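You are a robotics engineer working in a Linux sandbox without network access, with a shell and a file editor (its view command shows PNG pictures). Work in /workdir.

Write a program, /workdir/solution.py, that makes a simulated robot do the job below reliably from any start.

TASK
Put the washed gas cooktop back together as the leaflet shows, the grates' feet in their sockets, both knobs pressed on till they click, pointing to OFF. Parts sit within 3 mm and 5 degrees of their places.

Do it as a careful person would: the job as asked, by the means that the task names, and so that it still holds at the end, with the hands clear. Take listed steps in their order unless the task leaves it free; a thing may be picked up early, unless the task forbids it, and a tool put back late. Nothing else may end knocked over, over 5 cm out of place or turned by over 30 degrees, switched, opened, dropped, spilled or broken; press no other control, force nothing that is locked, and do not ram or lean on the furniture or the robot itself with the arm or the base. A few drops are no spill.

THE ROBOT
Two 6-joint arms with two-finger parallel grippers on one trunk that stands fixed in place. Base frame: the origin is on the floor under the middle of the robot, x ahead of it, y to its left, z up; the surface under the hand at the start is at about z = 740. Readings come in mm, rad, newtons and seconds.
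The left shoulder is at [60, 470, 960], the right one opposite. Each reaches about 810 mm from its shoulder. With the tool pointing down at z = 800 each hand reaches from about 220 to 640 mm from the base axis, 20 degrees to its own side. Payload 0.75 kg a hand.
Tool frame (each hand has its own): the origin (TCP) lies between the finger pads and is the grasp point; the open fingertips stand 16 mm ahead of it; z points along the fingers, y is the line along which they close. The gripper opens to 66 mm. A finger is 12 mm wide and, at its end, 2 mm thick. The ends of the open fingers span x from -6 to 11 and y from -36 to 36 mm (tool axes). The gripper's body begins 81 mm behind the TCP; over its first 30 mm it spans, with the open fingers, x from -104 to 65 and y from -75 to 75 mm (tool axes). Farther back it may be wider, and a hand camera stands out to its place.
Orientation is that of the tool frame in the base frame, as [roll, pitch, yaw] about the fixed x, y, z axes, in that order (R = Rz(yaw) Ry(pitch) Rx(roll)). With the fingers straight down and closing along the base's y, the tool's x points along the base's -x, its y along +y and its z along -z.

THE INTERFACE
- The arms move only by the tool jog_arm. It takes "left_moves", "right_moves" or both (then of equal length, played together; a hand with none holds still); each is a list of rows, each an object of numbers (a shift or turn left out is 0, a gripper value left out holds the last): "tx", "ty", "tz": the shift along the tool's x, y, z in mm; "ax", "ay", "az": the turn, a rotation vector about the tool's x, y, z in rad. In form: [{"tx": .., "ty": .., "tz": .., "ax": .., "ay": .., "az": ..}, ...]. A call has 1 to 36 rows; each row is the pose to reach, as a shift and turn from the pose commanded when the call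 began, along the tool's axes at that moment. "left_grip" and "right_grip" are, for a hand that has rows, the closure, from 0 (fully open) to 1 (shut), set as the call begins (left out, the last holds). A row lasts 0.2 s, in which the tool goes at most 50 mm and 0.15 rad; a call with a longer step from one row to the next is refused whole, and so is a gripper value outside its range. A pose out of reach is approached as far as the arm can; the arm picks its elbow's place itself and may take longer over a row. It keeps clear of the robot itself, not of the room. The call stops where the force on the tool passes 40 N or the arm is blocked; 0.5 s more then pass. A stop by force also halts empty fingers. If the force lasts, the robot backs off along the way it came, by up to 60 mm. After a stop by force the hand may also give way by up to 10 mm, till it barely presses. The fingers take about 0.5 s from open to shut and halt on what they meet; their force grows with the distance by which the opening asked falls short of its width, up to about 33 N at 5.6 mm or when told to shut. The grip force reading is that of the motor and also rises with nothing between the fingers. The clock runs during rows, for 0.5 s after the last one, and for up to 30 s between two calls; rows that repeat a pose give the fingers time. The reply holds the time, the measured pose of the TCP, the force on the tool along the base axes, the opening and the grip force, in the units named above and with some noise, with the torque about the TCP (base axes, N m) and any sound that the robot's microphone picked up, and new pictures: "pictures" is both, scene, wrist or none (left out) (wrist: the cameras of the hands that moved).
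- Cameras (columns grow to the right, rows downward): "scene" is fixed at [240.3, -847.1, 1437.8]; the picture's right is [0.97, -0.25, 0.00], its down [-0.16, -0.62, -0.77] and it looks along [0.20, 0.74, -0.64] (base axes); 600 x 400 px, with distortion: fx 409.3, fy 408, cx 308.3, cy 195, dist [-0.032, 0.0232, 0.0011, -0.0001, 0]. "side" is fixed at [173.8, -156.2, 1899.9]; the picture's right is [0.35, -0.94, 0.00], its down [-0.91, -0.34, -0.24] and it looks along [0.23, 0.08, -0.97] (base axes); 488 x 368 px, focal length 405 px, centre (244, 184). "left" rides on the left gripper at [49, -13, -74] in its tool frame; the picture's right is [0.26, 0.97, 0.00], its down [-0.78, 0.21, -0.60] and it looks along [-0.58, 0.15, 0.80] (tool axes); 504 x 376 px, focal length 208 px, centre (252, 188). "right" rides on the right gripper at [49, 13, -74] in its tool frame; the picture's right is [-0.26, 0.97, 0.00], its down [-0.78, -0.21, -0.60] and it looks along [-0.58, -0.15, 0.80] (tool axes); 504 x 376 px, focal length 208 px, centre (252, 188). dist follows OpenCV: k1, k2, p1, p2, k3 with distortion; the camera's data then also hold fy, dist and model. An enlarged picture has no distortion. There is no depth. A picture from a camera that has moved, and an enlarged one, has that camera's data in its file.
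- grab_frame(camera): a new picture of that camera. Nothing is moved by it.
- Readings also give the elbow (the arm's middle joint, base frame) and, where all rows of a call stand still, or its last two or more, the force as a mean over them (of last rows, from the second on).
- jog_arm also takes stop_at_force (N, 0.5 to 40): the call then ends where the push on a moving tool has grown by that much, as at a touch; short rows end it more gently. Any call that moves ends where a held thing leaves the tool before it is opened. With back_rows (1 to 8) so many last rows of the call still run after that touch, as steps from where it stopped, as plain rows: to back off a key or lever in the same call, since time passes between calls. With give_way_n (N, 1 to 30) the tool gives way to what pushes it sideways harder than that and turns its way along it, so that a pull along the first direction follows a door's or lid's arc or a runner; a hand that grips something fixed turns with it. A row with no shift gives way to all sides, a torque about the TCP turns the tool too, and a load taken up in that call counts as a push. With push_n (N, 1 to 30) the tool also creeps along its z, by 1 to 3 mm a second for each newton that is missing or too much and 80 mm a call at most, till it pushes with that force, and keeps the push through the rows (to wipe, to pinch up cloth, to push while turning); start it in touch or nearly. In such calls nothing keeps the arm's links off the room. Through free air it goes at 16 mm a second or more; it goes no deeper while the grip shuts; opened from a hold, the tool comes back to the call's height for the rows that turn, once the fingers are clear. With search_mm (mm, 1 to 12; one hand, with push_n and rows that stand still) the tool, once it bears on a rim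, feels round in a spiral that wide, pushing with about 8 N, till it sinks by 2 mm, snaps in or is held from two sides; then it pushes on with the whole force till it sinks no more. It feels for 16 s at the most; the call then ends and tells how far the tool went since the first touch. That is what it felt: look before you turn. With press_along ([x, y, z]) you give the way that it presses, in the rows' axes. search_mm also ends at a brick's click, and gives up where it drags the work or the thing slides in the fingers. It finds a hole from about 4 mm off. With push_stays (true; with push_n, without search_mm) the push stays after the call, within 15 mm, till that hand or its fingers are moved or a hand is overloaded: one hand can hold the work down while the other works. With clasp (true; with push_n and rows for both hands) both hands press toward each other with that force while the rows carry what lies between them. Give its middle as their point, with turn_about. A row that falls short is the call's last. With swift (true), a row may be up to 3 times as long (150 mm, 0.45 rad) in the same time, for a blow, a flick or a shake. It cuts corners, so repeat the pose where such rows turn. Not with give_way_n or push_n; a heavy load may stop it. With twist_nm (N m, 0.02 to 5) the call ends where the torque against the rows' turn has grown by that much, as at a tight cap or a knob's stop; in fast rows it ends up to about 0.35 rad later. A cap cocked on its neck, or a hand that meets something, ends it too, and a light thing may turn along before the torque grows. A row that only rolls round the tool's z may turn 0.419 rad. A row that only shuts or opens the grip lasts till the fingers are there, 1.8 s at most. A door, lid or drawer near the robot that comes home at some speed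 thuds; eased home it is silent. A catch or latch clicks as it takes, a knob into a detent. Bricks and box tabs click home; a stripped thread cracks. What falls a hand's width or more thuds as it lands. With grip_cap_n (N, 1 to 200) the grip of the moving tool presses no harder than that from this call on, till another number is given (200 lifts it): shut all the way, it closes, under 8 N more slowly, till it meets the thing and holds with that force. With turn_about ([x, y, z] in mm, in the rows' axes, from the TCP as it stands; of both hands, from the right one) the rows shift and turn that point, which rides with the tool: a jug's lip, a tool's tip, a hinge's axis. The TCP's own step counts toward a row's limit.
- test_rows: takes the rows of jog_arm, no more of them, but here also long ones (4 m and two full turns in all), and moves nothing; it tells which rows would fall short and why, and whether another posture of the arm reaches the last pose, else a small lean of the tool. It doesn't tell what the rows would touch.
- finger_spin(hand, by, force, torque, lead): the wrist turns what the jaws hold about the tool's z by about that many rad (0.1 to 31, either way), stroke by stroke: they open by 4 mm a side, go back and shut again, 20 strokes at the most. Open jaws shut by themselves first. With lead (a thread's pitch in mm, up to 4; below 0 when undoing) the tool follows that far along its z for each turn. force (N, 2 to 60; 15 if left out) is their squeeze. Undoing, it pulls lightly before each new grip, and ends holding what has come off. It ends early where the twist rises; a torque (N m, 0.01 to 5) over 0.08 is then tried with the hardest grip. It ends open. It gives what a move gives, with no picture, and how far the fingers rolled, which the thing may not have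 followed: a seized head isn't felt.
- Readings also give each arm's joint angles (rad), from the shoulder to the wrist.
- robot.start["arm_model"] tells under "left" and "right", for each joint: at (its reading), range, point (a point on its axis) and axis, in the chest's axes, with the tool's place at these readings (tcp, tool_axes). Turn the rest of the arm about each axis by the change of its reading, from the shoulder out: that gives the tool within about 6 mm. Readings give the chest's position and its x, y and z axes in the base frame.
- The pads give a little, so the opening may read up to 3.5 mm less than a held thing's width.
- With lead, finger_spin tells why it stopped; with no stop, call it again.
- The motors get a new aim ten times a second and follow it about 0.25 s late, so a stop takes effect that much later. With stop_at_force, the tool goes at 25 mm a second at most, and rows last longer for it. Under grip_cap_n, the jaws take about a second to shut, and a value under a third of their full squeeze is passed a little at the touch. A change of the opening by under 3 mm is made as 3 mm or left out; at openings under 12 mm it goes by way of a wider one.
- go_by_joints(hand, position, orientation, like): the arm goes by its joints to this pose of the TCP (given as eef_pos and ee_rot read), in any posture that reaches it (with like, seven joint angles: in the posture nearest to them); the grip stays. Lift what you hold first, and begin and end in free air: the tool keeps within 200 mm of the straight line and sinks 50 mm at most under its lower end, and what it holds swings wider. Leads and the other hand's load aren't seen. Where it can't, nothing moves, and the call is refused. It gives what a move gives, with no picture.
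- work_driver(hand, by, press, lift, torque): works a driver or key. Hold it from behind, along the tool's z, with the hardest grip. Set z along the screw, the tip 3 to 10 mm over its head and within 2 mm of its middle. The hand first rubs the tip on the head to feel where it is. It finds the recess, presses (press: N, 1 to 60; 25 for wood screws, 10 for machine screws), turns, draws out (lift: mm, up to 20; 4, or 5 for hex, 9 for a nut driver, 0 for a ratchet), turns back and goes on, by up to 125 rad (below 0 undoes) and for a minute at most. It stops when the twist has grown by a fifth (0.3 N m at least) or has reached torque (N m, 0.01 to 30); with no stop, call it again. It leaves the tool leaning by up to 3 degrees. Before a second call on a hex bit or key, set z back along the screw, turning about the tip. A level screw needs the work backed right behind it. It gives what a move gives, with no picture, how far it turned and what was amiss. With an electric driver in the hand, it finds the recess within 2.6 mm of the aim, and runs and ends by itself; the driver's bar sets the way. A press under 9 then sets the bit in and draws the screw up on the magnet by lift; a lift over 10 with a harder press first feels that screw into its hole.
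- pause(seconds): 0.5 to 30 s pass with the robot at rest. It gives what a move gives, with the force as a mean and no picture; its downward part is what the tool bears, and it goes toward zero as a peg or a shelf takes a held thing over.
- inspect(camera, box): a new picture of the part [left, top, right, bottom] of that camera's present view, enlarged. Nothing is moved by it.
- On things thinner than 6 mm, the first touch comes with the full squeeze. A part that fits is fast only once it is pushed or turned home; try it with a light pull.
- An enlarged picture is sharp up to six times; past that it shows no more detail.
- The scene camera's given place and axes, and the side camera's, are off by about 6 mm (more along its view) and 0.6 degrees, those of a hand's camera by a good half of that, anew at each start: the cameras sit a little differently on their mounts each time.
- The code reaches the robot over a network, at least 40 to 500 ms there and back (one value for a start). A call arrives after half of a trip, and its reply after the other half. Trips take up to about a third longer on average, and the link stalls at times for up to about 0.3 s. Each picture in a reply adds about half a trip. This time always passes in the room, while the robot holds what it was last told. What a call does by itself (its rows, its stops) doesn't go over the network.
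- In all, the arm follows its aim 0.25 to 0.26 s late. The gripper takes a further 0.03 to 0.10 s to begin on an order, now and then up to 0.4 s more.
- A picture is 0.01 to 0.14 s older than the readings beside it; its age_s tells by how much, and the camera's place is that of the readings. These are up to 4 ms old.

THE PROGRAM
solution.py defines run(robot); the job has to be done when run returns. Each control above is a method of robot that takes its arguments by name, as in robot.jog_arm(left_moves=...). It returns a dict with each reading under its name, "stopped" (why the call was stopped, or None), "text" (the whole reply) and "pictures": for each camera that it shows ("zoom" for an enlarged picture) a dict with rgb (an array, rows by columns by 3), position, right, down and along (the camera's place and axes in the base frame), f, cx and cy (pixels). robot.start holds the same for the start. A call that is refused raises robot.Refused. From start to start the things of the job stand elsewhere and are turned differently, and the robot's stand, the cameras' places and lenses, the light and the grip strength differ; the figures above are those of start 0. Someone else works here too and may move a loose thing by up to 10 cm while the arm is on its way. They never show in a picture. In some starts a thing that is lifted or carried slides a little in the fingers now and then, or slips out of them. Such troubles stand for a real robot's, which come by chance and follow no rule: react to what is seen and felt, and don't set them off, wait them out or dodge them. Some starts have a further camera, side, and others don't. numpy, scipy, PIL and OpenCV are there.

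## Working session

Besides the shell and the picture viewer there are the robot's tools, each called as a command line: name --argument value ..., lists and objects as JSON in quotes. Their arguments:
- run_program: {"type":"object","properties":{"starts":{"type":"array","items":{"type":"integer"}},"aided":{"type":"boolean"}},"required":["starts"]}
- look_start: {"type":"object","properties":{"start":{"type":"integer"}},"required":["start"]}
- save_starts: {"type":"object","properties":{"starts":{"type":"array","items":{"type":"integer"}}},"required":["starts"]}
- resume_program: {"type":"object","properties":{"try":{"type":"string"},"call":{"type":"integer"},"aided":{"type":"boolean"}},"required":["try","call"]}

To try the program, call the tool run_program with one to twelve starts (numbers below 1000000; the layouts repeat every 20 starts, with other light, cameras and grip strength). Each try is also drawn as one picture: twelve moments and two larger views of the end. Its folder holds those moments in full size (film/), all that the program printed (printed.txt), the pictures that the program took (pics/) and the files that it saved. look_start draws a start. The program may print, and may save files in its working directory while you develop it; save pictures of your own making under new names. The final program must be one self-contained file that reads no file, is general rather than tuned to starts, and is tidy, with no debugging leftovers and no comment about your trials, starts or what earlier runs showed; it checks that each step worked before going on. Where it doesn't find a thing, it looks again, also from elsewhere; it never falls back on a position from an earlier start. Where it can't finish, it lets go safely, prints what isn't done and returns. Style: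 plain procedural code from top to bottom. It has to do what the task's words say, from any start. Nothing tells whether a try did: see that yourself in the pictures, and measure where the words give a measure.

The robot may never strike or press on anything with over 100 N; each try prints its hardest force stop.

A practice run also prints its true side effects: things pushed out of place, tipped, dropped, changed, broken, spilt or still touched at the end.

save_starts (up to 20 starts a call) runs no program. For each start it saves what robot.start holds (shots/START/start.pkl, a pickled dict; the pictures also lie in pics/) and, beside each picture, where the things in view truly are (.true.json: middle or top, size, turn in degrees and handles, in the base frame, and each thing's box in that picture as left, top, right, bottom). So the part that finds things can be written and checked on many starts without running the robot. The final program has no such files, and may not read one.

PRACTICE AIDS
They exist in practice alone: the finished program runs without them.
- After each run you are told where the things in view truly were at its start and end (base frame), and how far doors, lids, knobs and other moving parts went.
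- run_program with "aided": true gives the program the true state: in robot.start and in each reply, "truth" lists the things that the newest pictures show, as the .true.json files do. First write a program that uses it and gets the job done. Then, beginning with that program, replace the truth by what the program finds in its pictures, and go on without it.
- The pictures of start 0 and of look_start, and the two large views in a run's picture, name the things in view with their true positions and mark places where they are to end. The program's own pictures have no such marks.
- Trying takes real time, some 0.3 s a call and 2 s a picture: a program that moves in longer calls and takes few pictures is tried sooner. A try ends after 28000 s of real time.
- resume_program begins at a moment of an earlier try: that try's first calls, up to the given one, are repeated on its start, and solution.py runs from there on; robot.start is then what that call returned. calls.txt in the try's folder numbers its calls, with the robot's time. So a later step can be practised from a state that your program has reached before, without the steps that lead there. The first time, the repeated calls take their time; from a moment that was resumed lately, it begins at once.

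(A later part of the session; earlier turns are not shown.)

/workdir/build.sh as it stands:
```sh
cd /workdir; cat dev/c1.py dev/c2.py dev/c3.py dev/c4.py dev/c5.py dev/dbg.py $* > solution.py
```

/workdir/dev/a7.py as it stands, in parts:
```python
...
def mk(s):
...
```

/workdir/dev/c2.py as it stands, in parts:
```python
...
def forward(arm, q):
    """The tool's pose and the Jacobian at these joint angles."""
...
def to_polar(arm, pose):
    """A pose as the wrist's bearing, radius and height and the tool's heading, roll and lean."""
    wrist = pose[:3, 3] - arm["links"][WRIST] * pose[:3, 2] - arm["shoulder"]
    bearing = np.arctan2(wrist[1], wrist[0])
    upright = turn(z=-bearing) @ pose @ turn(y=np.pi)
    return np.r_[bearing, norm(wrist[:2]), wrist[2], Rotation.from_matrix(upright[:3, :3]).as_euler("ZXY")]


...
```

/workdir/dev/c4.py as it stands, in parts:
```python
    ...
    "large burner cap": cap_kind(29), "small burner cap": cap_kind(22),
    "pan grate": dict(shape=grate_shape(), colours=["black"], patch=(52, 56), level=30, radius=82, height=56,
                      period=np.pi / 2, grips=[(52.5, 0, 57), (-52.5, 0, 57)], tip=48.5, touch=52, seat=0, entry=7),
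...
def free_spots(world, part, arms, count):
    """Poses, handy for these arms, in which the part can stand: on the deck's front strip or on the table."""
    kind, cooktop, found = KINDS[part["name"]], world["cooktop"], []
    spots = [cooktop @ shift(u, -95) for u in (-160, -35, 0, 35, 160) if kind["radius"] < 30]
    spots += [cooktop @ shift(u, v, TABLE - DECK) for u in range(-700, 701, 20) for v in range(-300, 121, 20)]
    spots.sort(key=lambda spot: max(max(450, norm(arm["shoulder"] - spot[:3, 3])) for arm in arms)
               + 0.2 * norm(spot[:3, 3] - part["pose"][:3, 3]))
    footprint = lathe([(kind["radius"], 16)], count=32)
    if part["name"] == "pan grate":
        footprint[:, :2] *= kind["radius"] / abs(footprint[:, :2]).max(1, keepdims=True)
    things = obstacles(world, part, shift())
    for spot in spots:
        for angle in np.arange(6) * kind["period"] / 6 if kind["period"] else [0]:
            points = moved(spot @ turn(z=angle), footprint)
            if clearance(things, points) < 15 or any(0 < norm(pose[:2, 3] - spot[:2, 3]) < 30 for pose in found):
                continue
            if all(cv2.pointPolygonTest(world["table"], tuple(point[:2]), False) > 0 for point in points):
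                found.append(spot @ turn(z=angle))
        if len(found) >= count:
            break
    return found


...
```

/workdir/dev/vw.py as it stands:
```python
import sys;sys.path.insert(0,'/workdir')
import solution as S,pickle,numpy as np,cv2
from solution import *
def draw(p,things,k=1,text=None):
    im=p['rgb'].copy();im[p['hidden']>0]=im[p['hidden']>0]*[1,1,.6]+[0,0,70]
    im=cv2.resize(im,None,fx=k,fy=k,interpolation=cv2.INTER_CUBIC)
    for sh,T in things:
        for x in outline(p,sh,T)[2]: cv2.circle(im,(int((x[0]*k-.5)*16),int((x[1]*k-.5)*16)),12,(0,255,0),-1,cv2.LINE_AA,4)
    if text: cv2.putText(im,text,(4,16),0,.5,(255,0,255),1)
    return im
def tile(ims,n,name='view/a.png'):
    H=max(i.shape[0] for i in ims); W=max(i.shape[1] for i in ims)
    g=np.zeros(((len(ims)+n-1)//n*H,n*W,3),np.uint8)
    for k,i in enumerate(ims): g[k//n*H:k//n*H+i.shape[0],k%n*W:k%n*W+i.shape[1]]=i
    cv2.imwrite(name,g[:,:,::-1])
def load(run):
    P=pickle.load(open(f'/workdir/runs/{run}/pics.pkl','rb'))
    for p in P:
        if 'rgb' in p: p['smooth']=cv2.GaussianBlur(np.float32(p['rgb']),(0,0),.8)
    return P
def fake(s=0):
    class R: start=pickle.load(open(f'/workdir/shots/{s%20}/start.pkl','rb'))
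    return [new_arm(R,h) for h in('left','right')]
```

```bash
cd /workdir && cat > dev/a8.py <<'E'
from vw import *
import sys
L=pickle.load(open(f'/workdir/runs/{sys.argv[1]}/log.pkl','rb'))
a,b=float(sys.argv[2]),float(sys.argv[3])
A={x['name']:x for x in fake(int(sys.argv[1].split('start')[1]))}
np.set_printoptions(precision=1,suppress=True,linewidth=220)
for l in L:
    if a<=l['t']<=b:
        arm=A[l['hand']]
        print(round(l['t'],1),l['hand'][0],'q',np.degrees(l['q']),'q-aim mrad',(1000*(l['q']-l['aim'])).round().astype(int),'tcp',forward(arm,l['q'])[0][:3,3],'F',l['force'],l['opening'],l['heard'],(l['stopped'] or '')[:50])
E
python3 dev/a8.py 017_start1 690 705; echo; python3 dev/a8.py 017_start1 742 753; echo;  python3 dev/a8.py 017_start1 780 840; sed -n 1,400p runs/017_start1/calls.txt | sed -n 330,350p | cut -c1-200
```

```text
691.5 r q [ 34.2  69.9  45.2 -45.4  24.7  60. ] q-aim mrad [ 1  8  6 11  9 -7] tcp [ 671.2 -127.   807.7] F [-1.4 -1.   2.4] 66.0 [] 
694.6 r q [ 34.1  70.6  45.2 -47.   24.1  61.9] q-aim mrad [ 1  9 10  0  2  7] tcp [ 671.7 -127.2  802.1] F [-3.8 -3.4  1.8] 66.0 [] 
696.5 r q [ 34.1  70.6  45.  -46.7  24.3  61.4] q-aim mrad [ 1 10  7  6  5 -1] tcp [ 671.7 -127.2  801.9] F [-6.1 -4.5  2.7] 56.7 [] 
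699.0 r q [ 34.2  69.2  45.5 -38.4  28.7  53.8] q-aim mrad [  0 128  13  -8  -5  36] tcp [ 661.3 -133.9  801.8] F [ 14.   10.1 -13.8] 56.7 [] 
700.7 r q [ 34.2  68.3  44.3 -30.   35.7  46.6] q-aim mrad [  -81    40   414 -1172  -540  1794] tcp [ 648.8 -140.4  802.9] F [ 2.9  1.  -2.7] 57.0 [] stopped in row 5 (right hand): the arm was blocked
701.6 r q [ 34.1  68.2  44.7 -30.3  34.7  46.6] q-aim mrad [ -1   8  13  -5 -17   1] tcp [ 649.6 -139.6  802.9] F [ 3.7  2.7 -4.2] 57.0 [] 
703.1 r q [ 34.1  68.2  44.7 -30.7  34.7  46.5] q-aim mrad [ -1   8  13 -12 -18   0] tcp [ 650.1 -139.9  803.4] F [ 0.3  0.4 -1.3] 66.0 [] 

744.9 r q [ 35.   65.6  55.2 -57.8  23.9  75.1] q-aim mrad [-1 14  8 15 -1 -9] tcp [ 648.8 -140.7  802.8] F [-3.8 -2.1  1.7] 66.0 [] 
746.8 r q [ 35.1  65.6  55.2 -59.1  23.9  76.4] q-aim mrad [ 0 16  8 -7 -1 14] tcp [ 649.2 -140.6  802.8] F [-1.5 -0.5  1.7] 56.7 [] 
749.4 r q [ 35.1  64.3  55.3 -47.6  27.6  66. ] q-aim mrad [  0 133   6   3  -4  35] tcp [ 638.8 -146.9  803. ] F [-0.2 -0.3  0. ] 56.7 [] stopped in row 8 (right hand): the arm was blocked
751.1 r q [ 35.1  63.4  54.8 -40.2  32.1  59.4] q-aim mrad [  -68   -43   596 -1337  -598  2008] tcp [ 630.  -152.4  804.1] F [ 2.3  1.7 -2. ] 57.0 [] stopped in row 6 (right hand): the arm was blocked
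752.0 r q [ 35.2  63.4  54.7 -40.1  32.   59.4] q-aim mrad [ 0 11  6  1 -2 -1] tcp [ 629.9 -151.9  803.7] F [ 0.3  0.8 -4.1] 57.0 [] 

782.6 r q [  11.2   69.7   46.9   53.3   71.3 -105.2] q-aim mrad [-1 10  5 -7 -1  3] tcp [ 581.2 -211.7  801.6] F [-6.7 -2.2  2. ] 66.0 [] 
785.6 r q [  11.2   69.8   46.8   53.4   71.5 -105. ] q-aim mrad [ 0 12  6 -7 -2  5] tcp [ 580.8 -211.6  801.7] F [-9.5 -1.4  2.2] 66.0 [] 
788.5 r q [  11.2   69.8   46.8   53.4   71.5 -105.2] q-aim mrad [ 1 11 10 -6 -6  1] tcp [ 581.1 -211.6  801.7] F [2.  0.7 0.4] 66.0 [] 
791.5 r q [  11.2   69.8   46.8   53.4   71.7 -105.2] q-aim mrad [ 2 11 14 -5 -5 -2] tcp [ 580.3 -211.6  802.1] F [-8.7 -1.2  1.8] 66.0 [] 
794.5 r q [  11.2   70.    45.9   53.3   72.2 -104.7] q-aim mrad [ 2 15  2 -5  3  4] tcp [ 582.3 -211.5  804.5] F [-3.3 -0.2  1.3] 66.0 [] 
796.6 r q [  11.1   70.    45.9   53.4   72.2 -105.1] q-aim mrad [ 2 15  3 -5  3 -3] tcp [ 582.3 -211.6  804.4] F [3.8 0.3 3.6] 56.7 [] 
798.9 r q [ 11.2  65.3  46.3  51.2  75.5 -99.3] q-aim mrad [  1  69  12 -11  -7   9] tcp [ 578.9 -213.9  846.7] F [ 3.9  1.5 -9.8] 56.7 [] 
804.8 r q [ 37.9  67.1  23.5  41.5  64.2 -59.3] q-aim mrad [ -1   5  50  -7 -12   1] tcp [513.3  34.1 940.1] F [-14.   -9.3  -5.8] 56.7 [] 
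806.2 r q [ 38.1  72.8  23.9  43.4  60.  -63.4] q-aim mrad [ -2  24  12 -18  10  20] tcp [517.3  40.2 879. ] F [-7.8 -6.7 -3.7] 56.7 [] 
809.5 r q [ 38.2  73.4  23.9  45.   58.4 -65.6] q-aim mrad [ -2  25   9 -15   6  19] tcp [519.3  44.5 876.1] F [-0.5 -1.  -3.1] 56.7 [] 
812.4 r q [ 38.2  74.2  23.9  45.4  58.  -66.4] q-aim mrad [ -1  29   5 -15   5  17] tcp [518.7  45.  867.8] F [-0.1 -0.1 -3.7] 56.7 [] 
815.4 r q [ 38.3  74.3  24.5  45.6  57.5 -67.2] q-aim mrad [  0  20  10 -14   0  10] tcp [518.4  45.1 864.4] F [-1.3 -2.3 -0.2] 56.7 [] 
816.5 r q [ 38.3  74.2  24.8  45.8  57.4 -67.5] q-aim mrad [ 1 12  5  2 -3 -4] tcp [518.4  45.  864.3] F [4.9 4.  4. ] 56.7 [] 
818.7 r q [ 38.2  74.3  24.5  45.8  57.6 -67.5] q-aim mrad [ 0 15  0  2  0 -3] tcp [518.4  45.1 864.4] F [-0.7 -0.4 -0.1] 66.0 [] 
821.5 r q [ 38.2  69.7  20.7  41.8  64.3 -60.1] q-aim mrad [ 0 60  2 -5  5  1] tcp [513.9  40.5 929.4] F [-0.1 -1.  -4.4] 66.0 [] 
828.5 r q [ -9.4 -21.4 105.9   1.2  87.   -6.6] q-aim mrad [ 3 17 14  1 -2 -2] tcp [ 274.5 -501.3 1076.1] F [ 1.3  0.8 -2.7] 66.0 [] 
830.0 l q [  8.8 -21.  105.1  -2.4  85.8   6. ] q-aim mrad [-7 12  4  7  3 -4] tcp [ 282.5  496.3 1079.9] F [-0.8  0.   0. ] 31.0 [] 
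836.0 l q [ 20.1  49.6  60.6  -1.5  69.6 125.3] q-aim mrad [-5 10 -4  9  8 -2] tcp [545.6 642.5 855.3] F [0.8 0.2 2.8] 31.0 [] 
837.6 l q [ 20.8  55.4  62.6  -2.   62.3 125.7] q-aim mrad [-3 10  2  6  7  0] tcp [544.5 647.2 793.4] F [-0.4 -0.1  2.5] 31.0 [] 
330 699.0 s jog_arm
331 699.1 s grab_frame
332 700.7 s jog_arm
333 701.6 s jog_arm
334 703.1 s jog_arm
335 705.9 s jog_arm
336 710.3 s jog_arm
337 711.1 s go_by_joints
338 711.1 s grab_frame
339 714.9 s jog_arm
340 719.3 s jog_arm
341 719.4 s grab_frame
342 721.0 s jog_arm
343 721.0 s grab_frame
344 724.1 s jog_arm
345 727.0 s jog_arm
346 730.0 s jog_arm
347 730.0 s grab_frame
348 733.1 s jog_arm
349 736.0 s jog_arm
350 739.0 s jog_arm
```

```bash
cd /workdir && cat > dev/a9.py <<'E'
from vw import *
import glob
import matplotlib; matplotlib.use('Agg')
E
python3 dev/a9.py; cat > dev/a9.py <<'E'
from vw import *
import glob
rows=[]
for f in sorted(glob.glob('/workdir/runs/01[5-9]*/log.pkl')):
    s=int(f.split('start')[1].split('/')[0]); A={x['name']:x for x in fake(s)}
    for l in pickle.load(open(f,'rb')):
        if l['stopped']: continue
        T,J=forward(A[l['hand']],l['q'])
        tau=J.T@np.r_[np.array(l['force']),np.array(l['torque'])*1000]/1000
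        rows.append(np.r_[s,l['q']-l['aim'],tau,norm(T[:2,3]-A[l['hand']]['shoulder'][:2]),l['held']=='pan grate',l['t'],l['q']])
R=np.array(rows); print(R.shape)
im=np.full((800,1200,3),255,np.uint8)
for j in range(6):
    x0,y0=j%3*400,j//3*400
    e,t=R[:,1+j]*1000,R[:,7+j]
    ex=[(-15,15),(-20,140),(-30,60),(-40,40),(-40,40),(-40,40)][j]; tx=np.percentile(t,[0,100])
    for a,b,r,g in zip(e,t,R[:,13],R[:,14]):
        c=(0,0,0) if g else (int(np.clip((r-250)/450,0,1)*255),60,int(255-np.clip((r-250)/450,0,1)*255))
        cv2.circle(im,(int(x0+np.clip((a-ex[0])/(ex[1]-ex[0]),0,1)*380+10),int(y0+390-(b-tx[0])/(tx[1]-tx[0])*360)),3 if g else 2,c,-1)
    cv2.putText(im,'j%d e%s tau %.2f..%.2f'%(j,ex,*tx),(x0+5,y0+15),0,.5,(0,0,0),1)
    cv2.rectangle(im,(x0,y0),(x0+399,y0+399),(0,0,0))
cv2.imwrite('view/a.png',im[:,:,::-1])
E
python3 dev/a9.py
```

```text
(560, 22)Traceback (most recent call last):
  File "/workdir/dev/a9.py", line 3, in <module>
    import matplotlib; matplotlib.use('Agg')
    ^^^^^^^^^^^^^^^^^
ModuleNotFoundError: No module named 'matplotlib'
```

View /workdir/view/a.png

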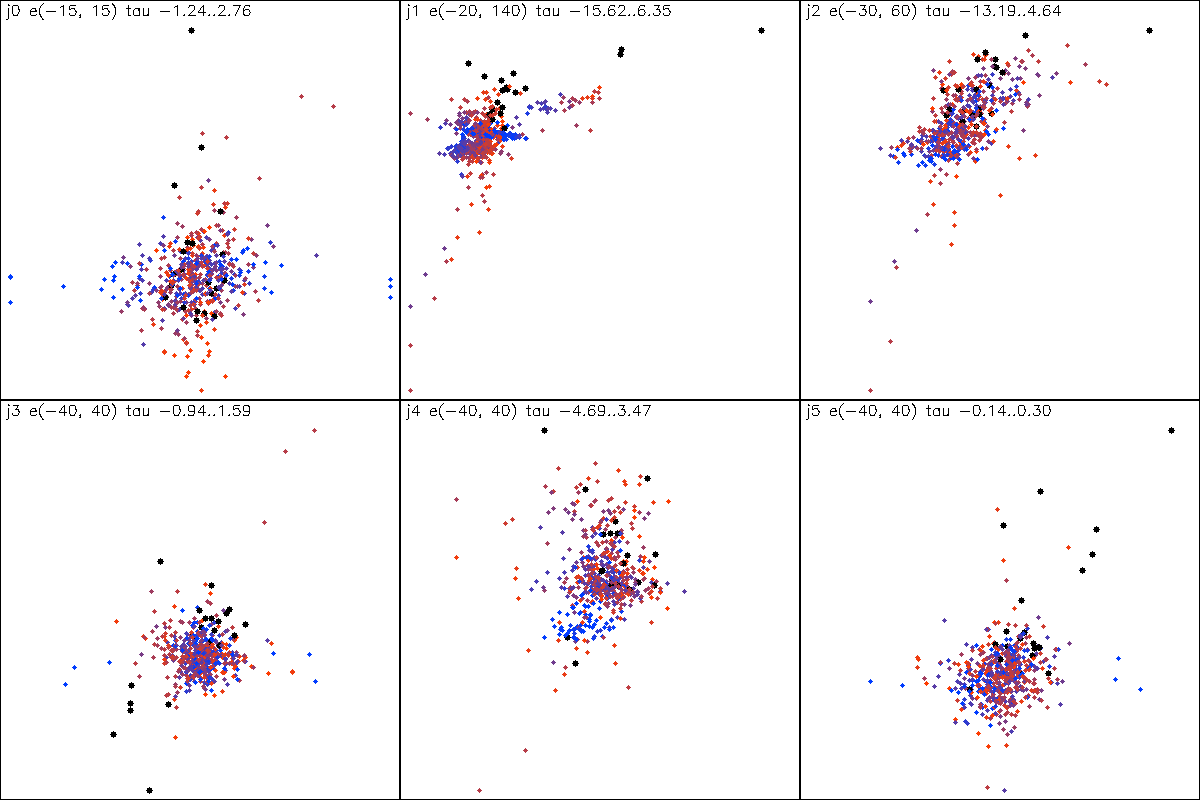

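```bash
cd /workdir && sh build.sh && cat > dev/a10.py <<'E'
from a7 import *
for s in range(20):
    w=mk(s);o=[]
    for p in w['parts']:
        if p['name']!='pan grate' or p['pose'] is None: continue
        t=w['cooktop']@p['place']
        o.append('%s at %s r L/R %3.0f %3.0f | seat L/R %3.0f %3.0f'%(p['side'],p['pose'][:2,3].round(),*[norm(a['shoulder'][:2]-p['pose'][:2,3]) for a in w['arms']],*[norm(a['shoulder'][:2]-t[:2,3]) for a in w['arms']]))
    print('%2d'%s,'   '.join(o))
E
python3 dev/a10.py; python3 - <<'E'
import sys;sys.path.insert(0,'/workdir/dev')
from vw import *
import glob
for f in sorted(glob.glob('/workdir/runs/01[5-9]*/log.pkl')):
    s=int(f.split('start')[1].split('/')[0]); A={x['name']:x for x in fake(s)}
    for l in pickle.load(open(f,'rb')):
        e=(l['q']-l['aim'])[1]*1000
        if e>45 and not l['stopped']:
            T,J=forward(A[l['hand']],l['q']);tau=J.T@np.r_[np.array(l['force']),np.array(l['torque'])*1000]/1000
            print(s,l['hand'],round(l['t']),l['held'],'lag',round(e),'tau %.1f'%tau[1],'r tcp',round(norm(T[:2,3]-A[l['hand']]['shoulder'][:2])),'wrist',round(to_polar(A[l['hand']],T)[1]),np.degrees(l['q'][1:3]).round())
print(np.degrees(A['left']['lowest']),np.degrees(A['left']['highest']))
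E
```

```text
 0 left at [652. 339.] r L/R 606 1002 | seat L/R 598 736   right at [ 615. -345.] r L/R 986 569 | seat L/R 741 599
 1 left at [619. 475.] r L/R 559 1098 | seat L/R 558 883   right at [ 683. -177.] r L/R 898 688 | seat L/R 663 729
 2 left at [595. 303.] r L/R 560 940 | seat L/R 663 716   right at [ 579. -451.] r L/R 1057 519 | seat L/R 801 583
 3 left at [644. 404.] r L/R 588 1051 | seat L/R 628 790   right at [ 646. -324.] r L/R 987 604 | seat L/R 754 651
 4 left at [520. 370.] r L/R 471 958 | seat L/R 577 807   right at [ 574. -291.] r L/R 918 544 | seat L/R 700 658
 5 left at [631. 352.] r L/R 583 1001 | seat L/R 720 718   right at [ 679. -488.] r L/R 1141 619 | seat L/R 864 607
 6 left at [688. 479.] r L/R 628 1138 | seat L/R 551 879   right at [ 640. -220.] r L/R 901 632 | seat L/R 657 725
 7 left at [526. 448.] r L/R 467 1030 | seat L/R 667 738   right at [ 680. -377.] r L/R 1050 627 | seat L/R 823 634
 8 left at [577. 394.] r L/R 523 1007 | seat L/R 579 746   right at [ 672. -365.] r L/R 1035 621 | seat L/R 725 610
 9 left at [630. 419.] r L/R 572 1056 | seat L/R 631 787   right at [ 595. -319.] r L/R 953 556 | seat L/R 766 657
10 left at [749. 288.] r L/R 713 1024 | seat L/R 650 724   right at [ 656. -467.] r L/R 1110 596 | seat L/R 800 604
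11 left at [552. 351.] r L/R 506 957 | seat L/R 638 756   right at [ 627. -381.] r L/R 1023 574 | seat L/R 752 600
12 left at [569. 425.] r L/R 511 1030 | seat L/R 594 739   right at [ 557. -332.] r L/R 944 516 | seat L/R 741 606
13 left at [544. 343.] r L/R 500 946 | seat L/R 642 702   right at [ 562. -403.] r L/R 1007 506 | seat L/R 802 590
14 left at [619. 394.] r L/R 564 1029 | seat L/R 648 807   right at [ 648. -307.] r L/R 974 610 | seat L/R 769 669
15 left at [609. 379.] r L/R 556 1011 | seat L/R 605 741   right at [ 607. -398.] r L/R 1026 552 | seat L/R 752 610
16 left at [653. 378.] r L/R 600 1035 | seat L/R 612 748   right at [ 576. -363.] r L/R 980 527 | seat L/R 743 602
17 left at [596. 472.] r L/R 536 1084 | seat L/R 580 771   right at [ 551. -280.] r L/R 896 526 | seat L/R 716 629
18 left at [723. 363.] r L/R 672 1065 | seat L/R 613 793   right at [ 652. -365.] r L/R 1024 601 | seat L/R 741 654
19 left at [758. 355.] r L/R 707 1081 | seat L/R 665 808   right at [ 686. -332.] r L/R 1017 641 | seat L/R 789 675
1 left 197 None lag 50 tau 2.0 r tcp 536 wrist 537 [52. 48.]
1 right 230 drip bowl lag 50 tau 0.5 r tcp 530 wrist 506 [55. 67.]
1 right 289 None lag 57 tau 2.3 r tcp 694 wrist 583 [68. 27.]
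1 left 322 large burner head lag 59 tau 2.5 r tcp 588 wrist 543 [59. 52.]
1 left 371 None lag 48 tau 2.2 r tcp 557 wrist 509 [46. 59.]
1 left 372 None lag 48 tau 1.8 r tcp 556 wrist 510 [46. 59.]
1 left 452 None lag 55 tau 2.2 r tcp 661 wrist 577 [65. 27.]
1 left 454 None lag 53 tau 2.2 r tcp 661 wrist 577 [65. 27.]
1 left 537 None lag 45 tau 1.4 r tcp 555 wrist 521 [47. 52.]
1 left 563 small burner cap lag 47 tau 2.0 r tcp 463 wrist 416 [39. 93.]
1 left 626 pan grate lag 68 tau 4.8 r tcp 549 wrist 521 [52. 59.]
1 left 670 None lag 48 tau 1.7 r tcp 537 wrist 511 [45. 54.]
1 right 699 pan grate lag 128 tau 6.3 r tcp 689 wrist 558 [69. 46.]
1 right 799 pan grate lag 69 tau 5.1 r tcp 579 wrist 557 [65. 46.]
1 right 822 None lag 60 tau 2.9 r tcp 683 wrist 587 [70. 21.]
1 left 854 burner knob lag 51 tau 1.9 r tcp 511 wrist 516 [53. 62.]
1 left 903 None lag 47 tau 1.6 r tcp 445 wrist 440 [33. 81.]
1 left 1004 burner knob lag 57 tau 1.9 r tcp 546 wrist 518 [54. 61.]
1 left 1048 None lag 60 tau 2.2 r tcp 570 wrist 548 [55. 43.]
9 left 221 drip bowl lag 56 tau 0.2 r tcp 586 wrist 550 [57. 45.]
9 left 264 None lag 58 tau 2.6 r tcp 586 wrist 552 [56. 41.]
9 right 363 None lag 57 tau 2.2 r tcp 635 wrist 557 [58. 38.]
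[-173.3  -91.    -7.5 -173.3 -103.3 -173.3] [173.3  79.5 165.  173.3 124.3 173.3]
```

```bash
cd /workdir && sed -n 228,330p runs/017_start1/trace.txt
```

```text
  at [-13.1   7.3  75.3] [ 1.1  1.3 -0.4] [-14.   -9.3  -5.8]
    held 0.88 0.9 56.7
    top 1.0 0.0 10 [ 0.3 -0.2  0.4] [0. 0. 0.]
  at [-7.4  3.2 13.4] [ 1.4  1.7 -0.6] [-7.8 -6.7 -3.7]
    held 0.87 0.9 56.7
    top 1.0 0.0 10 [ 0.2 -0.   0.1] [0. 0. 0.]
  at [-7.3  3.2 13.4] [ 1.3  1.6 -0.6] [-7.8 -6.7 -3.7]
    held 0.78 0.8 56.7
    top 0.89 0.0 10 [ 0.1  0.1 -0. ] [0. 0. 0.]
  at [-0.5  0.5  0.1] [0.  0.3 0.1] [-1.3 -2.3 -0.2]
    top 0.86 1.0 17 [-0.4  0.2 -0. ] [-0.2 -0.1 -0.1]
  placed 0.83 [-1.1  1.1 -0.2] [0.3 0.2 0.3]
burner knob left left 4.02 2.0 (0, 0, 14) True t 821.5
    look 0.96 [ 0.3  4.6 -7.1] [-0.4  0.1  0.6]
    look 0.98 [ 0.4 -0.6 -0.7] [-0.4  0.3 -0.1]
    look 0.9 [0.1 0.2 0.3] [-0.   0.1  0.4]
  grip [0.1 0.6 1.2] 14.3
    held 0.88 0.92 [-0.2 -0.1 -0.2] [0.2 0.3 0.8] 14.3
    held 1.0 1.0 [-0.1 -0.  -0.2] [ 0.1 -0.4  0.2] 14.3
    held 0.98 0.98 14.3
    top 1.0 1.0 42 [-0.7  0.2 -0.4] [-0. -0. -0.]
  at [ 0.   0.3 91.7] [-0.2  0.1 -0.3] [ 1.5 -0.7  2.9]
    held 0.86 0.9 14.3
    top 1.0 1.0 40 [ 0.3  0.1 -0. ] [ 0.1 -0.1  0. ]
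  at [-0.4 -0.2 44. ] [-0.2  0.1 -0.4] [ 1.  -0.8  1.4]
    held 0.97 0.95 14.3
    top 1.0 1.0 39 [ 0.   0.1 -0. ] [ 0.1  0.1 -0. ]
  at [-1.1  0.5 25.5] [0.1 0.1 0. ] [ 2.1 -0.6  1.9]
    held 0.93 0.93 14.3
    top 1.0 0.0 10 [-0.1 -0.  -0.1] [0. 0. 0.]
  at [-0.1 -0.1  0.7] [-0.1  0.2 -0. ] [ 0.1 -1.6  2.5]
  press 10 [ 4.2 -1.8 14.3] [-0.6  0.2 -0. ]
  press 15 [ 6.  -3.  17.5] [-0.6  0.1  0.1]
   ! 898 ['heard: snap'] None
  press 20 [10.  -2.9 21.4] [-1.3  0.4  0.8]
    top 1.0 1.0 28 [ 0.  -0.1  0.2] [-0.1 -0.   0.2]
  placed 1.0 [ 0.4 -0.1 -1.6] [-0.2 -0.7  0.1]
burner knob right right 9.88 2.0 (0, 0, 14) False t 903.2
    look 0.96 [ 2.   0.7 -1.1] [ 0.1 -0.5 -0.7]
    look 0.97 [-0.3  0.3  0.6] [0.3 0.2 0.9]
    look 1.0 [0.2 0.2 0.1] [-0.   0.2  0.2]
  grip [0.4 0.2 0.3] 14.3
    held 0.3 1.0 [-0.9 -0.6  0.3] [0.  0.1 0.2] 14.3
    held 1.0 1.0 [-0.   0.   0.1] [-0.   0.2  0.2] 14.3
    held 1.0 1.0 14.3
    top 0.0 0.0 1 [0. 0. 0.] [0. 0. 0.]
  at [ 0.4  1.1 93.9] [ 0.3  0.1 -0. ] [2.1 1.2 1.6]
    held 0.97 0.97 14.3
    top 0.0 0.0 0 [0. 0. 0.] [0. 0. 0.]
  at [ 0.4  2.4 26.5] [ 0.4  0.1 -0.1] [2.4 1.6 2. ]
    held 0.97 0.97 14.3
    top 0.0 0.0 0 [0. 0. 0.] [0. 0. 0.]
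  at [ 0.5 -1.6  5.7] [-0.1 -0.1 -0.1] [0.9 1.4 1.7]
    held 1.0 1.0 14.3
    top 0.0 0.0 0 [0. 0. 0.] [0. 0. 0.]
  at [-0.2 -0.5  0.4] [ 0. -0. -0.] [-2.7 -4.3  1.8]
burner knob right left 0.26 10.0 (0, 0, 14) True t 969.8
    look 1.0 [ 0.3 -0.6 -1.5] [-0.1 -0.2  0.2]
    look 0.99 [0.1 0.1 0.3] [-0.2 -0.  -0.2]
    look 1.0 [ 0.  -0.1  0.1] [-0.1  0.1 -0.1]
  grip [ 0.  -0.2 -0.4] 14.3
    held 0.16 1.0 [-0.7  0.8 -0.4] [-0.   0.6 -0.3] 14.3
    held 1.0 1.0 [-0.  0.  0.] [-0.1  0.1 -0.2] 14.3
    held 0.97 0.98 14.3
    top 1.0 1.0 36 [0.1 0.2 0. ] [0. 0. 0.]
  at [-4.   0.2 86. ] [ 0.1  0.7 -0.3] [-1.6  0.7  1.3]
    held 0.97 0.97 14.3
    top 1.0 1.0 38 [ 0.2 -0.   0. ] [ 0.1 -0.  -0. ]
  at [-3.1 -0.5 41.9] [-0.   0.5 -0.1] [ 1.5 -0.9  1.7]
    held 0.94 0.94 14.3
    top 1.0 1.0 36 [-0.2 -0.1 -0.2] [-0.1 -0.1 -0.1]
  at [-2.1 -0.2 28.7] [ 0.2  0.4 -0.4] [-2.   2.8  1.7]
    held 0.98 0.98 14.3
    top 1.0 1.0 21 [0.2 0.1 0.2] [ 0.1 -0.1  0. ]
  at [-0.   0.1  0.4] [0.  0.1 0.1] [0.9 0.1 2.6]
  press 10 [ 6.6 -4.3 15.7] [-0.4  0.2  0.2]
  press 15 [ 14.4 -10.5  18.8] [-0.4  0.1  0.3]
   ! 1043 ['heard: snap'] None
  press 20 [ 17.2 -13.8  22.6] [-0.8  0.6  1.4]
    top 1.0 1.0 20 [-0.3  0.1 -0. ] [-0.2  0.1 -0. ]
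  placed 1.0 [ 0.3  0.1 -1.3] [-0.2 -0.5  0.3]
```

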